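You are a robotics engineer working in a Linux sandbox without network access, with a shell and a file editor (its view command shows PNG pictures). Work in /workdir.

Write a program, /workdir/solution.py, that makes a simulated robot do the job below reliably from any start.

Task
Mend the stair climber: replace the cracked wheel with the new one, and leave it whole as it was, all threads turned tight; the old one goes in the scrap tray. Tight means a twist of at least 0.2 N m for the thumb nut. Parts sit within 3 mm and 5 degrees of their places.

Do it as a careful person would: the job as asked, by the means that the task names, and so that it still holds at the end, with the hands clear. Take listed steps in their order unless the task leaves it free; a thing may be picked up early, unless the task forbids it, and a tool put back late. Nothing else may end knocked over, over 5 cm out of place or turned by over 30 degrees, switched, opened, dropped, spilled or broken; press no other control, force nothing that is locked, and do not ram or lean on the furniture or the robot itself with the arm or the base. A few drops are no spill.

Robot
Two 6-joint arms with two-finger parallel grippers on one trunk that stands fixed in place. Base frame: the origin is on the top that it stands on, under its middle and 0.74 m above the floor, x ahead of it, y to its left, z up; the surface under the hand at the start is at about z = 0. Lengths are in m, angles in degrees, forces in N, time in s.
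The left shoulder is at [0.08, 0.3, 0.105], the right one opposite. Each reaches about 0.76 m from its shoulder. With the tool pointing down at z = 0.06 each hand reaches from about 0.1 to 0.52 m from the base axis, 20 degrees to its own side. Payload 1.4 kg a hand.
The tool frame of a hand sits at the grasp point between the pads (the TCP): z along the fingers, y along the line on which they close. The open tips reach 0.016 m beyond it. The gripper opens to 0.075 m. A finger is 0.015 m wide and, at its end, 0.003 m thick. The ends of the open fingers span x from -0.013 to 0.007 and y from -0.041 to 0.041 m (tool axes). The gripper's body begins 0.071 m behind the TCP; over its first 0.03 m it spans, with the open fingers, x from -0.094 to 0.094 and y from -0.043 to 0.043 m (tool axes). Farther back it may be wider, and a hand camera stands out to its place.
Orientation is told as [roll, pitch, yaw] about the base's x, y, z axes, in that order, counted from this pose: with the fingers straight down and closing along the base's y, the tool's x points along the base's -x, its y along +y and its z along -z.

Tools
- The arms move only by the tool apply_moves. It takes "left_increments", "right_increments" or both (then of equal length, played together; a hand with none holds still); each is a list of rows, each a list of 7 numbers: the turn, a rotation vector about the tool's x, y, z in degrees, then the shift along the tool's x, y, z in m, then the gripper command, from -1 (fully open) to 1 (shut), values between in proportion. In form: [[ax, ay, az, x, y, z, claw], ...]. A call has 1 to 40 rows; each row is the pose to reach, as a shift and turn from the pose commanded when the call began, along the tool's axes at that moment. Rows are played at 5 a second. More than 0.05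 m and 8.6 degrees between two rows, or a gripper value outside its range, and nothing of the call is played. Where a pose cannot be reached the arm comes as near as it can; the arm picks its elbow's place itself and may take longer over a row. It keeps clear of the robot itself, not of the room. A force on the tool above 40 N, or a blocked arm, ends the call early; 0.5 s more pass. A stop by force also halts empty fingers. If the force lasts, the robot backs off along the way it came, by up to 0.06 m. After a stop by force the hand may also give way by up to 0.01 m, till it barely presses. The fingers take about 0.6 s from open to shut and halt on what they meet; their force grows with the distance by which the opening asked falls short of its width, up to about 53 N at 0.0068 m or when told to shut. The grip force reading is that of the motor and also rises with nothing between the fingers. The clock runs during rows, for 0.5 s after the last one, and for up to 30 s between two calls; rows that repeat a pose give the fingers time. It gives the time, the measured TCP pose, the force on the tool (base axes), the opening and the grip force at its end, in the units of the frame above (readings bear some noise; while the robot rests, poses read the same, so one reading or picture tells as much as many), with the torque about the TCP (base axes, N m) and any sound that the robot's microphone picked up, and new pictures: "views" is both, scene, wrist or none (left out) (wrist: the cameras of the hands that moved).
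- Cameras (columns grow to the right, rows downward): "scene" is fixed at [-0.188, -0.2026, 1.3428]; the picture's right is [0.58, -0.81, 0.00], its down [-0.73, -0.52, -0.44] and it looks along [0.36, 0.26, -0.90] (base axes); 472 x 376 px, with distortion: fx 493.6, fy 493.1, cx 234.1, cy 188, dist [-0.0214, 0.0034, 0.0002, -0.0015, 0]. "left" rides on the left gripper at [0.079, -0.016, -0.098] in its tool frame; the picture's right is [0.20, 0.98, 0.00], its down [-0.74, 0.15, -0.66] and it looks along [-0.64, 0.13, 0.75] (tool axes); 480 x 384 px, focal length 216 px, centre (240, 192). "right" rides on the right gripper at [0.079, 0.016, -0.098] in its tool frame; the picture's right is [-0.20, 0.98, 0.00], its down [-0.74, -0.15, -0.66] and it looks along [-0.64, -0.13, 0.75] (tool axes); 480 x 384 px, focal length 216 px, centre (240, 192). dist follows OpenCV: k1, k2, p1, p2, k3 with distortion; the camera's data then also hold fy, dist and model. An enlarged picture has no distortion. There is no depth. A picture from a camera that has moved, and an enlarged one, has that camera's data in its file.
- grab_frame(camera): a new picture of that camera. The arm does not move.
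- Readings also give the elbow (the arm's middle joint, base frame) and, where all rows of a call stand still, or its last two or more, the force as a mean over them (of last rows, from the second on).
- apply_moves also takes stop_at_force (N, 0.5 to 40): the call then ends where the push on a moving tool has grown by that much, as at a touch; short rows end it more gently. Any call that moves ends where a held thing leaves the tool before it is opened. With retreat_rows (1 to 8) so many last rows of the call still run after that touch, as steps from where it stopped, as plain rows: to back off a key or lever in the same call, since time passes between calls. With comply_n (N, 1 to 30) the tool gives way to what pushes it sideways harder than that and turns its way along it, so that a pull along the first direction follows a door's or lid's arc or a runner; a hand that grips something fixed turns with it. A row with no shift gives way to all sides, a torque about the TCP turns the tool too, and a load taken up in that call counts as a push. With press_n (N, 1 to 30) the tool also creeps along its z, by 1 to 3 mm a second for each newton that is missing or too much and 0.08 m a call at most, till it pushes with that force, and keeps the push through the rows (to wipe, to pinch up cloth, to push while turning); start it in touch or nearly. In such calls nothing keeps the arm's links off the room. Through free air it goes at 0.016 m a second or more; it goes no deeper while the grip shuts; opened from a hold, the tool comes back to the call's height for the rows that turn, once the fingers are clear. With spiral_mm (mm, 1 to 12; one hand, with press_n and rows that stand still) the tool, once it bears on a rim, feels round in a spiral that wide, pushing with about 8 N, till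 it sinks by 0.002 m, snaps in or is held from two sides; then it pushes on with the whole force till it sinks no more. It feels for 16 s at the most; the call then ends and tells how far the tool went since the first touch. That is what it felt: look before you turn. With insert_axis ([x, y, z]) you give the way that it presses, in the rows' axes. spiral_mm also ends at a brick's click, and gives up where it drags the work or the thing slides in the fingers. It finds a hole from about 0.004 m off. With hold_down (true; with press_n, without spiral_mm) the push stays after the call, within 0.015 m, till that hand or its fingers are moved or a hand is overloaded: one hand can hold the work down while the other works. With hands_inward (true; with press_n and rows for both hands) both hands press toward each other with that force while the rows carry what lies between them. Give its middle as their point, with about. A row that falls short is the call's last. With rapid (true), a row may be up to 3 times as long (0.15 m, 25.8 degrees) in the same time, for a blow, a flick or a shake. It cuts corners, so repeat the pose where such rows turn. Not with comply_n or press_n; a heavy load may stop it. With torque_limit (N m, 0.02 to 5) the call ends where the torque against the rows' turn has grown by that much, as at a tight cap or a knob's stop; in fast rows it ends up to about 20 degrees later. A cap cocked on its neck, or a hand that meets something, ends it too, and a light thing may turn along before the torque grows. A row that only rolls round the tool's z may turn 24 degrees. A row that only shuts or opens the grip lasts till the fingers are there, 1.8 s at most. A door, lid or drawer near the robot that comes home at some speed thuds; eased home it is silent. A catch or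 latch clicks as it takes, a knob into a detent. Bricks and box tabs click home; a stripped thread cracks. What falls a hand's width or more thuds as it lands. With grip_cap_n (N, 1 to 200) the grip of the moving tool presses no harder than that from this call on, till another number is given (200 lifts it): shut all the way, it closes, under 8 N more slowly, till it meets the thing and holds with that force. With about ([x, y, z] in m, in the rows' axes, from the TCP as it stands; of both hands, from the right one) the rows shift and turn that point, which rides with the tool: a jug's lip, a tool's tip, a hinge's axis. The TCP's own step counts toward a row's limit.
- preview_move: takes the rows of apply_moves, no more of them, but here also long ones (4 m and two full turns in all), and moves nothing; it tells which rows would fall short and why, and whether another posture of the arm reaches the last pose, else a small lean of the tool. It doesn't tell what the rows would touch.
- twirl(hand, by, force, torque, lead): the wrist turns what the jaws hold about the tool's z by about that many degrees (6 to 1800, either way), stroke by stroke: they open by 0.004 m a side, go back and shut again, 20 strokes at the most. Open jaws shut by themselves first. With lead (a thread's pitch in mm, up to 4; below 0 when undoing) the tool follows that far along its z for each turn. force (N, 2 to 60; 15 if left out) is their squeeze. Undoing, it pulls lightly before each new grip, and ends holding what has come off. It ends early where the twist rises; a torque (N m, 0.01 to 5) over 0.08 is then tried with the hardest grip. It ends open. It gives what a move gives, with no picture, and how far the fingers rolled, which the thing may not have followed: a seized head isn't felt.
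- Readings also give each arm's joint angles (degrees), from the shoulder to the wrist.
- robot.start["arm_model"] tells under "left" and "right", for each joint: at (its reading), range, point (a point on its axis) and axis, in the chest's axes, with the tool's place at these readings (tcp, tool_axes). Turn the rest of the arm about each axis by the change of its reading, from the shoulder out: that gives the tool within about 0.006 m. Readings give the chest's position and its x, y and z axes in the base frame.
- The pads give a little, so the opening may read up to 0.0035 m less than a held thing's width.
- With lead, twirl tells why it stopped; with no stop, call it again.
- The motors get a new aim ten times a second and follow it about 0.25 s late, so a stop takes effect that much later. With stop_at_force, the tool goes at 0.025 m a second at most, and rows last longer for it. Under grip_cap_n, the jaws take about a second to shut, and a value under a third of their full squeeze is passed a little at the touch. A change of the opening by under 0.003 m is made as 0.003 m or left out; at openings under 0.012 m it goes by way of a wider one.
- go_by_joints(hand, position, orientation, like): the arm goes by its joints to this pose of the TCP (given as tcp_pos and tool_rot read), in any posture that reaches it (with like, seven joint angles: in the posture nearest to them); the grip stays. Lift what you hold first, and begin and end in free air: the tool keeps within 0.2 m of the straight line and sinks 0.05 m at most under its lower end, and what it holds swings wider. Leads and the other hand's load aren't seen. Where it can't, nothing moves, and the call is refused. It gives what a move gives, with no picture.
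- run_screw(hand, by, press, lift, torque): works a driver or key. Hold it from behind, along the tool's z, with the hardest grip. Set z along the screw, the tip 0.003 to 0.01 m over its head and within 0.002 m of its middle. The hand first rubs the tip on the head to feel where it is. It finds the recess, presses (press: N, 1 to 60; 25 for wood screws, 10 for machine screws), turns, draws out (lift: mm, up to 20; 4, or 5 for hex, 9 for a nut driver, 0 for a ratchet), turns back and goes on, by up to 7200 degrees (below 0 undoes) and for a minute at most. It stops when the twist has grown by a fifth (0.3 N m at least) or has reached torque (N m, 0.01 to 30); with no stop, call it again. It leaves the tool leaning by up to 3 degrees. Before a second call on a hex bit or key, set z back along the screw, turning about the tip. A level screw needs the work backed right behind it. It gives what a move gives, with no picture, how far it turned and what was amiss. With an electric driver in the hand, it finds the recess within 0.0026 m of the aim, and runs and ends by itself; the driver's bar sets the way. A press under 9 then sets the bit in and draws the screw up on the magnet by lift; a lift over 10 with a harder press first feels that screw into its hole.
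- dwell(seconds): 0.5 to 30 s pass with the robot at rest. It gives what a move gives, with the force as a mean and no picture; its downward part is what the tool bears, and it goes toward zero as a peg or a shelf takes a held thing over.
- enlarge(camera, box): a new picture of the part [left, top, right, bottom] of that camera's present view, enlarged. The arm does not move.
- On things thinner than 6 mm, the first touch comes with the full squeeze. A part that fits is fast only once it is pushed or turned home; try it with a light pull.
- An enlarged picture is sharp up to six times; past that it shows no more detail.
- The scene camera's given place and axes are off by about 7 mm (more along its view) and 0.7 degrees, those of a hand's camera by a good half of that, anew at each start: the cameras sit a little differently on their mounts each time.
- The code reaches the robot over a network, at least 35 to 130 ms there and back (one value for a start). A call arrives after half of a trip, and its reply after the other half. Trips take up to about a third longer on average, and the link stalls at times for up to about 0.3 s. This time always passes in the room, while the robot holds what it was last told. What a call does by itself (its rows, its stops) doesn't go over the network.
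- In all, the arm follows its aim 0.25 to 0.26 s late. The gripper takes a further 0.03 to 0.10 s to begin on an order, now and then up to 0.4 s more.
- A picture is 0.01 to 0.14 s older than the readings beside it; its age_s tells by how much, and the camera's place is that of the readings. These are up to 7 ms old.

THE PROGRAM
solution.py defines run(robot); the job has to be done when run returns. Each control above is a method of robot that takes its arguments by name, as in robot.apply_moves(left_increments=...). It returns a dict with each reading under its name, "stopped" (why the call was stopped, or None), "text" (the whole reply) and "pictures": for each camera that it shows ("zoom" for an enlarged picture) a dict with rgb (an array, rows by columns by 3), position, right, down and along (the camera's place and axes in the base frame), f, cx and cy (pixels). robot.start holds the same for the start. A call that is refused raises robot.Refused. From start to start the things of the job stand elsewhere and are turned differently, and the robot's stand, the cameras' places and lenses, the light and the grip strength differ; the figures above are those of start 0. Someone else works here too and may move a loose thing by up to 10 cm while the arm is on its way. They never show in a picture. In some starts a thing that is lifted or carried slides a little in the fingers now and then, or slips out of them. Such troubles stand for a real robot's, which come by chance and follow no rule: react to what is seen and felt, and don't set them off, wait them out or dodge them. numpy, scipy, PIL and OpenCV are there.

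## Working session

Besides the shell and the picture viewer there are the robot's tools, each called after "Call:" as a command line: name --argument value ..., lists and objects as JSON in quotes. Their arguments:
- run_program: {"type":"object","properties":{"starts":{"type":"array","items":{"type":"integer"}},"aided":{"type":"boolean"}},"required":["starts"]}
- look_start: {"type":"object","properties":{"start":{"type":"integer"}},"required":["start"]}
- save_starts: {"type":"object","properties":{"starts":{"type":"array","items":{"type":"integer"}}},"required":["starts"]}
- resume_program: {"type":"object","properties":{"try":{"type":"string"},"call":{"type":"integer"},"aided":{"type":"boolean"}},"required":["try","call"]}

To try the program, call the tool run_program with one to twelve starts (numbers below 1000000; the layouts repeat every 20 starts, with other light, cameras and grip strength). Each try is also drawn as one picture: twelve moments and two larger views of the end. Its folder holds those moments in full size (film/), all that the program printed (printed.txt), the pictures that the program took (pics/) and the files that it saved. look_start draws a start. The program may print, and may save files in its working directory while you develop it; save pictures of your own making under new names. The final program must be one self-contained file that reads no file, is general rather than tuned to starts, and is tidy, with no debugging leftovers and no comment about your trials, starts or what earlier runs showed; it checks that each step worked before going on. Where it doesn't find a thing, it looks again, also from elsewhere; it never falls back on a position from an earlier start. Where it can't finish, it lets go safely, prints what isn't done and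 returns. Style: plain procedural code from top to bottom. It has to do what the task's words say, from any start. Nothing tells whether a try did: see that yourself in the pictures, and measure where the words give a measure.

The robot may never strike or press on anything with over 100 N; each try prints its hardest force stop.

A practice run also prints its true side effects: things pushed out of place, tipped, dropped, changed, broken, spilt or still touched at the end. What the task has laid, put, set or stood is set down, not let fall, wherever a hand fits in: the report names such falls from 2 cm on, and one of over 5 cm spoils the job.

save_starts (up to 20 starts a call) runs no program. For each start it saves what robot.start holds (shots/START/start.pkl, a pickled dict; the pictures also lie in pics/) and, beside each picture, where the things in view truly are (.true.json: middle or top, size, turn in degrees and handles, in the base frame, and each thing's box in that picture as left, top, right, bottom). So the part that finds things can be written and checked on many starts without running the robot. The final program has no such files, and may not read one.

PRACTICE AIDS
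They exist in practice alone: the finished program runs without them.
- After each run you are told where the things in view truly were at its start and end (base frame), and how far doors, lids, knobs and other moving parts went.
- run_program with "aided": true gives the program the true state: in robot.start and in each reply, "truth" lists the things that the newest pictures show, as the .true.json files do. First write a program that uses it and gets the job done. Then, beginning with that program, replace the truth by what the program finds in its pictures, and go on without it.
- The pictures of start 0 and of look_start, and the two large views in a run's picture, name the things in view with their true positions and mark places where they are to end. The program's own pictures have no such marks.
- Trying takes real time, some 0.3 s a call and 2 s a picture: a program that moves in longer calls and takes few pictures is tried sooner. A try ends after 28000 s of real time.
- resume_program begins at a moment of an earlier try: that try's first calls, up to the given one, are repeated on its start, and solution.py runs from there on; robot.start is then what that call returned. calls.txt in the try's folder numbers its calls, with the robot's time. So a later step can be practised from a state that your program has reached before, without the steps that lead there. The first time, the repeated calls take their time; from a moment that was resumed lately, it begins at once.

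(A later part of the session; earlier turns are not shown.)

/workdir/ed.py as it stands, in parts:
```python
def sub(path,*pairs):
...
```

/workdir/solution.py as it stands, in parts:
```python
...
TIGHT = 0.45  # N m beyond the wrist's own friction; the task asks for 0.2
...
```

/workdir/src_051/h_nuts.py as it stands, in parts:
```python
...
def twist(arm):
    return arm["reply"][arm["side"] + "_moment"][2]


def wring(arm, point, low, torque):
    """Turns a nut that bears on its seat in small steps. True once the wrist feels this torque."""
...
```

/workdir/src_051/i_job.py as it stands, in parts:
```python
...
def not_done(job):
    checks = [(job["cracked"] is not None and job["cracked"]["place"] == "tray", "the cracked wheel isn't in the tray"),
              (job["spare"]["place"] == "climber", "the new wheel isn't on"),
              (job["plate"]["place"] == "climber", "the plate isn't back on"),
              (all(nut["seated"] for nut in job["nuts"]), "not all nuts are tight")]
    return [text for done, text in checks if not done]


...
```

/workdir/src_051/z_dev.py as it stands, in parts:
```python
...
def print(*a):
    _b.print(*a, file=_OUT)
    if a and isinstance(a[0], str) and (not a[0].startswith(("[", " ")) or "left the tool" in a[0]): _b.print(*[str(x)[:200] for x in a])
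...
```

View /workdir/m.png

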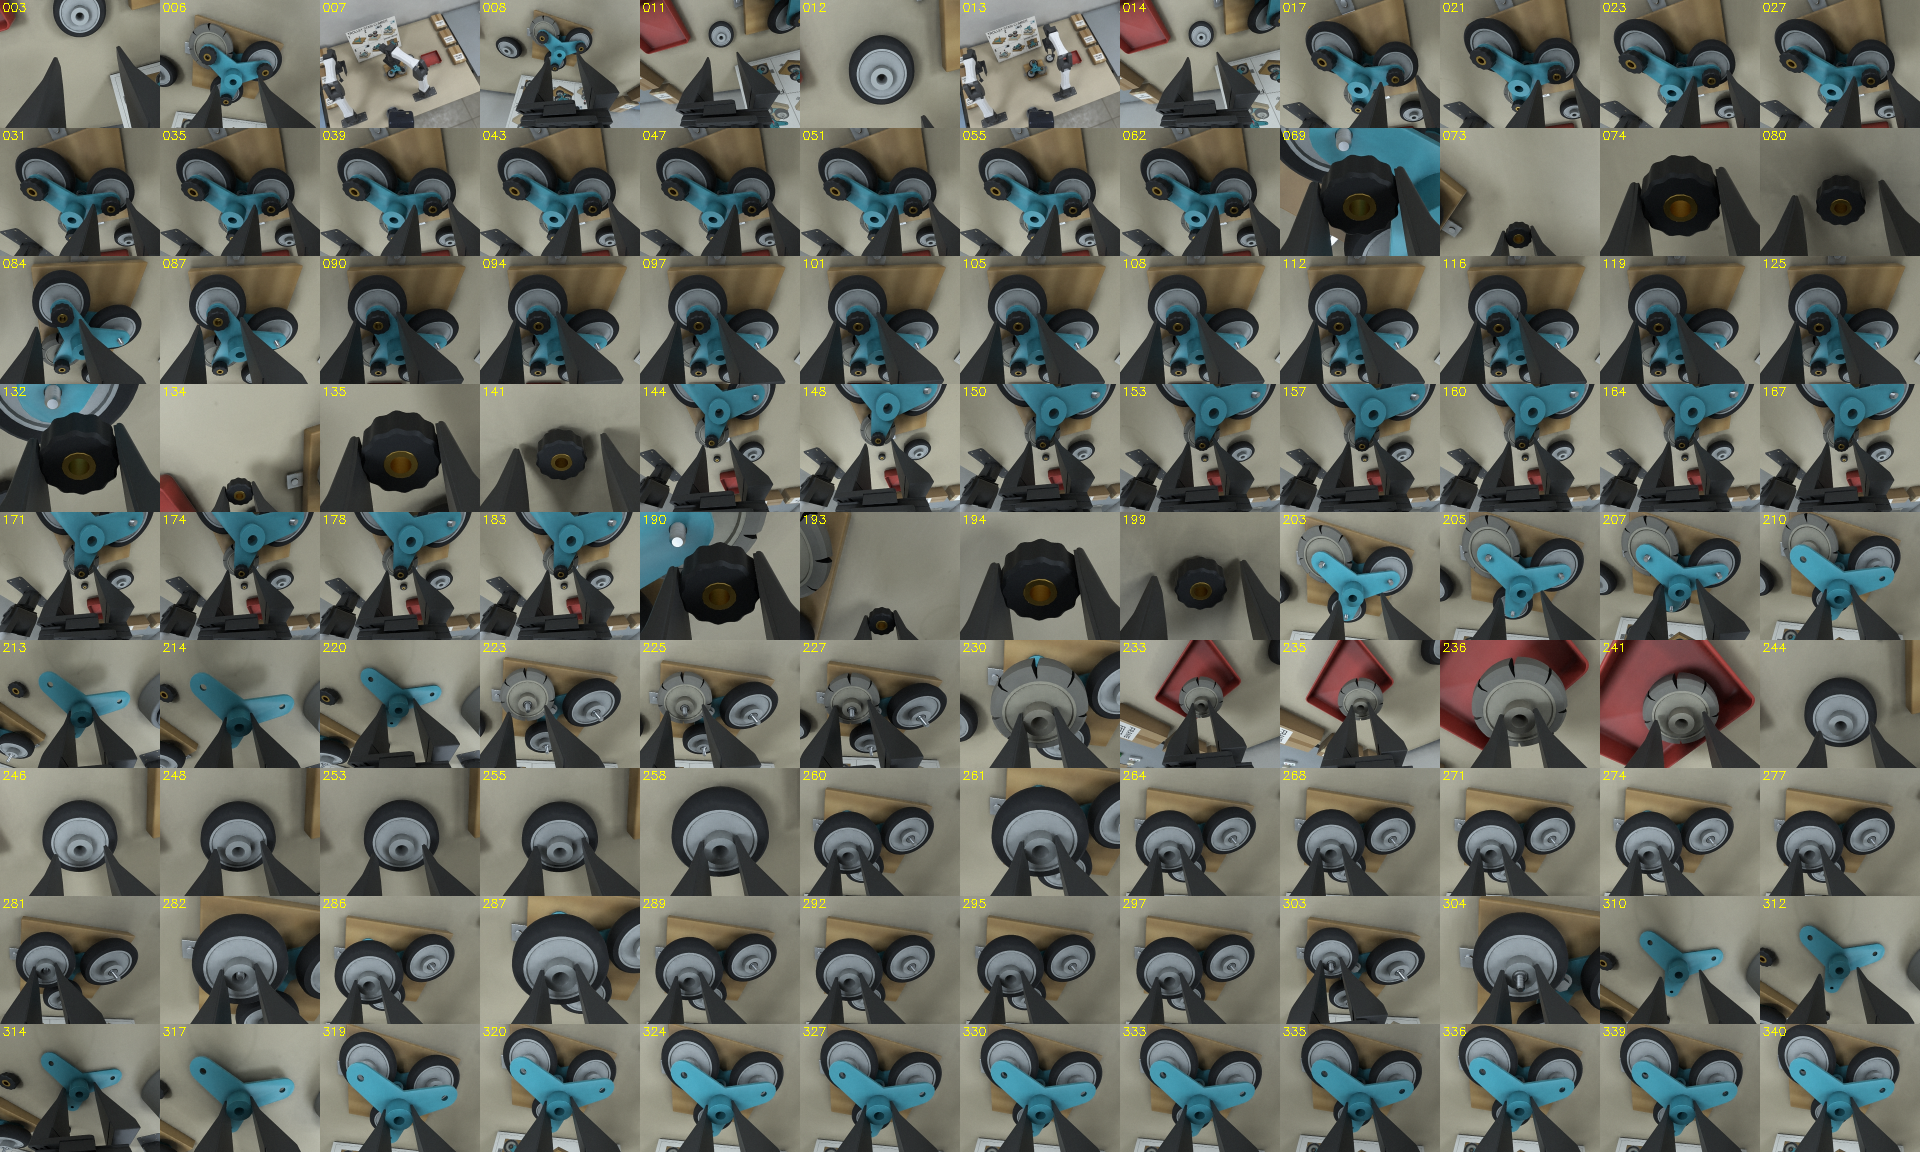

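View /workdir/o.png

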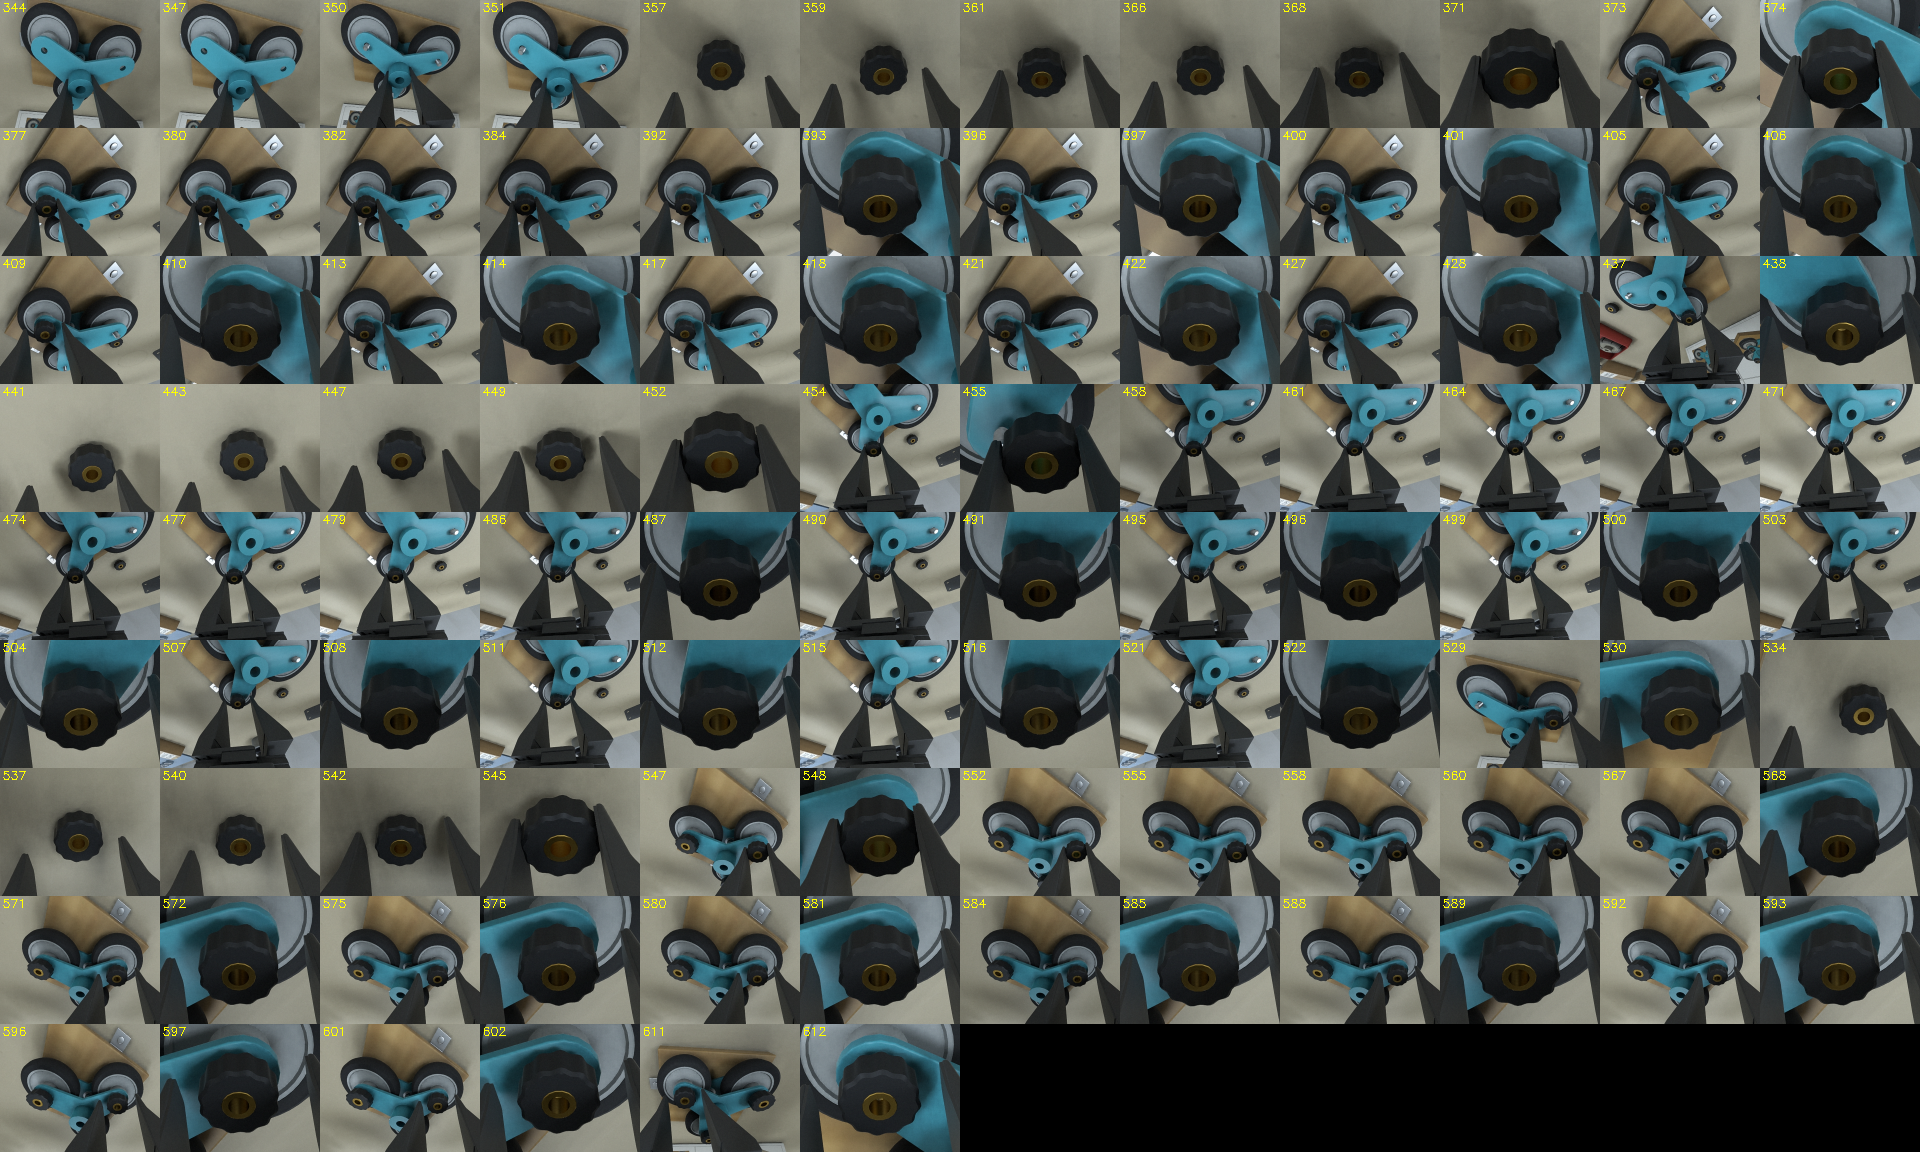

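```bash
cd /workdir; grep -n "TIGHT\|\"tight\"" src/[a-y]*.py; sed -n '/^def tighten/,/^def /p' src/h_*.py; sed -n '/^def discard/,$p' src/i_job.py; grep -n "def make_part" -A6 src/*.py
```

```text
src/a_head.py:17:TIGHT = 0.45  # N m beyond the wrist's own friction; the task asks for 0.2
src/h_nuts.py:151:            tight = wring(arm, point, low, TIGHT + min(np.median(friction), 0.2))
def tighten(arm, job, nut):
    """Runs a started nut down and turns it tight. False if it binds or stays above its seat."""
    point = grip_point(job, nut)
    low, high = stroke_ends(arm, point)
    height, friction, tight = THREAD_LENGTH - THREAD_PITCH * (high - low) / 360, [0.05], False
    for _ in range(18):
        swing_back(arm, job, nut, high, height)
        seen = nut_height(arm, job, nut, height)
        height = max(0.0, height if seen is None else seen)
        stroke = THREAD_PITCH * (high - low) / 360
        brisk = seen is not None and height > stroke + 0.0003
        heights = point[2] + np.array([height, max(0.0, height - stroke)])
        if swing(arm, point, low, heights, pace=20 if brisk else 6, opening=0.0, torque_limit=0.3):
            tight = wring(arm, point, low, TIGHT + min(np.median(friction), 0.2))
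        else:
            friction.append(twist(arm))
            height = heights[1] - point[2]
        if tight or not grips_nut(arm):
            break
    relax(arm)
    grip(arm, KINDS["nut"]["width"] + FINGER_ROOM)
    align(arm, job)
    seen = nut_height(arm, job, nut, 0.0)
    move(arm, raised(tool(arm), 0.025), 0.008, free=False)
    nut["rise"] = np.clip(height if seen is None else seen, 0.0, THREAD_LENGTH)
    nut["seated"] = tight and nut["rise"] < 0.0015
    return nut["seated"]


def screw_on(arm, job, nut):
def discard(arm, job):
    """Gets the cracked wheel into the tray, with the other arm if this one doesn't get there."""
    wheel, tray = job["cracked"], job["tray"]
    seat = job["climber"] @ wheel["seat"]
    if reaches_tray(arm, job) or any(stretch(other, seat[:3, 3]) > 0.39 for other in job["arms"]):
        with_part(arm, job, wheel, lambda: scrap(arm, job))
    if wheel["place"] != "tray" and tray["pose"] is not None:
        nearer = min(job["arms"], key=lambda other: stretch(other, tray["pose"][:3, 3]))
        change_arms(arm, nearer, job)
        with_part(nearer, job, wheel, lambda: scrap(nearer, job))
        change_arms(nearer, arm, job)


def mend(job):
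    arm = survey(job)
    survey_bench(arm, job)
    for part in job["nuts"] + [job["plate"]]:
        with_part(arm, job, part, lambda: park(arm, job, [arm]))
    discard(arm, job)
    for part in (job["spare"], job["plate"]):
        with_part(arm, job, part, lambda: put_on(arm, job))
    for nut in job["nuts"]:
        screw_on(arm, job, nut)
    retire(arm, job)


def stand_down(arm, job):
    """Sets down what the hand holds and takes the hand away."""
    try:
        if arm["held"]:
            park(arm, job, [arm])
        grip(arm, max(arm["opening"], KINDS["plate"]["width"] + FINGER_ROOM))
        retire(arm, job)
    except (Trouble, Slipped, job["robot"].Refused) as trouble:
        print("The", arm["side"], "hand couldn't be taken away:", trouble)


def not_done(job):
    checks = [(job["cracked"] is not None and job["cracked"]["place"] == "tray", "the cracked wheel isn't in the tray"),
              (job["spare"]["place"] == "climber", "the new wheel isn't on"),
              (job["plate"]["place"] == "climber", "the plate isn't back on"),
              (all(nut["seated"] for nut in job["nuts"]), "not all nuts are tight")]
    return [text for done, text in checks if not done]


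def run(robot):
    job = make_job(robot)
    try:
        mend(job)
    except (Trouble, Slipped, robot.Refused) as trouble:
        print("Stopped:", trouble)
        for arm in job["arms"]:
            if arm["calibrated"]:
                stand_down(arm, job)
    print("Not done: " + "; ".join(not_done(job)) if not_done(job) else "The stair climber is mended.")
src/i_job.py:3:def make_part(name, kind, seat=None, place="climber"):
src/i_job.py-4-    return {"name": name, "kind": kind, "seat": seat, "place": place, "pose": None, "spot": None,
src/i_job.py-5-            "seated": True, "rise": 0.0}
src/i_job.py-6-
src/i_job.py-7-
src/i_job.py-8-def make_job(robot):
src/i_job.py-9-    job = {"robot": robot, "arms": [make_arm(robot, side) for side in ("left", "right")],
```

```bash
cd /workdir; sed -n 1,136p src/h_nuts.py; sed -n '/^def screw_on/,$p' src/h_nuts.py; grep -n "def twist" -A6 src/*.py
```

```text
# ---------------------------------------------------------------- the thumb nuts
# A nut is turned in strokes of the wrist: to a higher yaw undoes it, to a lower one does it up.

def grip_point(job, nut):
    """Where the TCP is when the fingers hold the nut on its seat."""
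    return (job["climber"] @ nut["seat"])[:3, 3] + UP * KINDS["nut"]["grip"]


def stroke_ends(arm, point):
    """The lowest and the highest yaw that the wrist can give the hand at this point."""
    facing, ends = bearing(arm, point), []
    for side in (-1, 1):
        angles = [angle for angle in range(116, 40, -2)
                  if room(arm, joints_for(arm, hand_down(point + UP * 0.02, facing + side * angle))) > 5]
        if not angles:
            raise Trouble("a nut is out of the arm's reach")
        ends.append(facing + side * angles[0])
    return ends


def swing(arm, axis, yaw, heights, pace=20, centre=False, **options):
    """Rolls the hand to a yaw round an upright axis, aiming the TCP through these heights."""
    T = tool(arm)
    first = roll(arm, T)
    off_axis, count, path = (T[:3, 3] - axis) * [1, 1, 0], int(abs(yaw - first) / pace) + 1, [arm["q"]]
    for share in np.arange(1, count + 1) / count:
        angle = share * (yaw - first)
        point = np.r_[axis[:2], np.interp(share, np.linspace(0, 1, len(heights)), heights)]
        point += carry(level((0, 0, 0), angle), off_axis) * (1 - share * centre)
        path.append(eased(arm, hand_down(point, first + angle), path[-1]))
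    return follow(arm, path[1:], free=centre, rapid=pace > 7, **options)


def swing_back(arm, job, nut, yaw, height):
    """Opens the fingers and rolls them back round the nut, clear over the plate, for a new stroke."""
    goal = hand_down(grip_point(job, nut) + UP * height, yaw)
    swing(arm, goal[:3, 3], yaw, goal[2, 3] + np.array([0.006, 0.006, 0.006, 0.005, 0.001]), centre=True,
          opening=KINDS["nut"]["width"] + FINGER_ROOM)
    align(arm, job)
    if (abs(carry(inverse(goal), tool(arm)[:3, 3])) > [0.0035, 0.005, 0.0035]).any():
        move(arm, raised(tool(arm), 0.018), 0.006, free=False)
        come_round(arm, job, nut, goal)


def come_round(arm, job, nut, goal):
    """Brings the open fingers down round a nut on its stud."""
    travel(arm, job, raised(goal, 0.022), KINDS["nut"]["width"] + FINGER_ROOM)
    if not (see(arm, job, nut) and straddle(arm, job, nut, goal)):
        raise Trouble("the fingers don't get round a nut")


def grips_nut(arm):
    return arm["opening"] > KINDS["nut"]["width"] - 0.004


def stayed_on_stud(arm, job, nut):
    """Looks whether a nut that has left the fingers close to its stud sits on it, and how high."""
    point = grip_point(job, nut)
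    if distance(tool(arm)[:3, 3], point) > 0.04:
        return False
    move(arm, raised(tool(arm), 0.025), 0.006, free=False, opening=KINDS["nut"]["width"] + FINGER_ROOM)
    travel(arm, job, hand_down(point + UP * 0.025, heading(tool(arm))))
    seen = nut_height(arm, job, nut, 0.004) if align(arm, job) else None
    nut["rise"] = np.clip(seen or 0.0, 0.0, THREAD_LENGTH)
    return seen is not None


def comes_off(arm):
    """Shuts the fingers on a nut and pulls lightly. True if the hand rises, as no thread holds it back."""
    before = tool(arm)[2, 3]
    for _ in range(2):
        move(arm, raised(tool(arm), 0.008), 0.004, free=False, opening=0.0)
    return tool(arm)[2, 3] - before > 0.0045


def undo(arm, job, nut):
    """Unscrews a nut, pulling lightly, till it comes away in the fingers."""
    point, height, last_turn = grip_point(job, nut), nut["rise"], THREAD_LENGTH - THREAD_PITCH / 2
    low, high = stroke_ends(arm, point)
    come_round(arm, job, nut, hand_down(point + UP * height, low))
    nut["seated"] = False
    for _ in range(24):
        z, before = point[2] + height, tool(arm)[2, 3]
        # A nut that has barely caught its thread binds if it is turned back without a pull.
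        free = height > last_turn and comes_off(arm)
        if not free:
            swing(arm, point, high, [z + 0.009] if height > last_turn else (z, z + 0.006), opening=0.0)
            height = min(height + THREAD_PITCH * (high - low) / 360, THREAD_LENGTH)
            free = grips_nut(arm) and (height > last_turn or tool(arm)[2, 3] > before + 0.003) and comes_off(arm)
        if not grips_nut(arm):
            raise Slipped
        if free:
            nut["pose"] = level(tool(arm)[:3, 3] - UP * KINDS["nut"]["grip"], heading(tool(arm)) + 15)
            hold(arm, nut)
            see_grasp(arm)
            return
        swing_back(arm, job, nut, low, height)
    raise Trouble("a nut doesn't come off")


def start_thread(arm, job):
    """Sets the held nut on its stud and turns it till it holds against a light pull."""
    nut = arm["held"]
    point = grip_point(job, nut)
    low, high = stroke_ends(arm, point)
    for _ in range(10):
        straighten(arm, job, ASKEW)
        goal = line_up(arm, job, STUD_TOP + 0.003 - NUT_SEAT, high, 0.00045)
        z = goal[2, 3] + THREAD_LENGTH
        sink(arm, tool(arm)[2, 3] - z + 0.004)
        align(arm, job)
        if tool(arm)[2, 3] < z + 0.0018:
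            swing(arm, point, low, (z - 0.004, z - 0.004), pace=10)
            if not comes_off(arm):
                let_go(arm, "climber")
                return
        move(arm, raised(tool(arm), 0.01), 0.004, free=False)
        see_grasp(arm)
    raise Trouble("a nut doesn't catch its thread")


def twist(arm):
    return arm["reply"][arm["side"] + "_moment"][2]


def wring(arm, point, low, torque):
    """Turns a nut that bears on its seat in small steps. True once the wrist feels this torque."""
    for _ in range(12):
        yaw = roll(arm, tool(arm)) - 8
        if yaw < low or not grips_nut(arm):
            break
        swing(arm, point, yaw, [tool(arm)[2, 3]], pace=4)
        if twist(arm) > torque and grips_nut(arm):
            return True
    return False

def screw_on(arm, job, nut):
    for _ in range(3):
        with_part(arm, job, nut, lambda: start_thread(arm, job))
        if tighten(arm, job, nut):
            return
    raise Trouble("a nut doesn't go tight on its seat")
src/h_nuts.py:122:def twist(arm):
src/h_nuts.py-123-    return arm["reply"][arm["side"] + "_moment"][2]
src/h_nuts.py-124-
src/h_nuts.py-125-
src/h_nuts.py-126-def wring(arm, point, low, torque):
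src/h_nuts.py-127-    """Turns a nut that bears on its seat in small steps. True once the wrist feels this torque."""
src/h_nuts.py-128-    for _ in range(12):
```

```bash
cd /workdir; python - <<'E'
from ed import sub
sub('src/h_nuts.py',('''            tight = wring(arm, point, low, TIGHT + min(np.median(friction), 0.2))
''','''            drag = min(np.median(friction), 0.2)
            tight = wring(arm, point, low, TIGHT + drag)
            nut["twist"] = twist(arm) - drag
'''))
sub('src/i_job.py',('''"seated": True, "rise": 0.0}''','''"seated": True, "rise": 0.0, "twist": 0.0}'''))
sub('src/i_job.py',('''    print("Not done: " + "; ".join(not_done(job)) if not_done(job) else "The stair climber is mended.")
''','''    if not_done(job):
        print("Not done:", "; ".join(not_done(job)))
    else:
        print("The stair climber is mended. Twist on its nuts (N m):", *(f"{nut['twist']:.2f}" for nut in job["nuts"]))
'''))
E
./build.sh final; diff runs/051_start210/solution.py solution.py; awk 'length>120' solution.py
```

```text
965a966,970
>     if kind == "tray":
>         # Laid crosswise, the tray's outline still fits at one of its corners.
>         fits = [best_fit(view, shape, T @ level((0, 0, 0), angle), spread, span, 0.9)
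>                 for T in (seen, guess) for angle in (0, 90)]
>         seen, support = max(fits + [(seen, support)], key=lambda fit: fit[1])
1687c1692,1694
<             tight = wring(arm, point, low, TIGHT + min(np.median(friction), 0.2))
---
>             drag = min(np.median(friction), 0.2)
>             tight = wring(arm, point, low, TIGHT + drag)
>             nut["twist"] = twist(arm) - drag
1715c1722
<             "seated": True, "rise": 0.0}
---
>             "seated": True, "rise": 0.0, "twist": 0.0}
1859c1866,1869
<     print("Not done: " + "; ".join(not_done(job)) if not_done(job) else "The stair climber is mended.")
---
>     if not_done(job):
>         print("Not done:", "; ".join(not_done(job)))
>     else:
>         print("The stair climber is mended. Twist on its nuts (N m):", *(f"{nut['twist']:.2f}" for nut in job["nuts"]))
```

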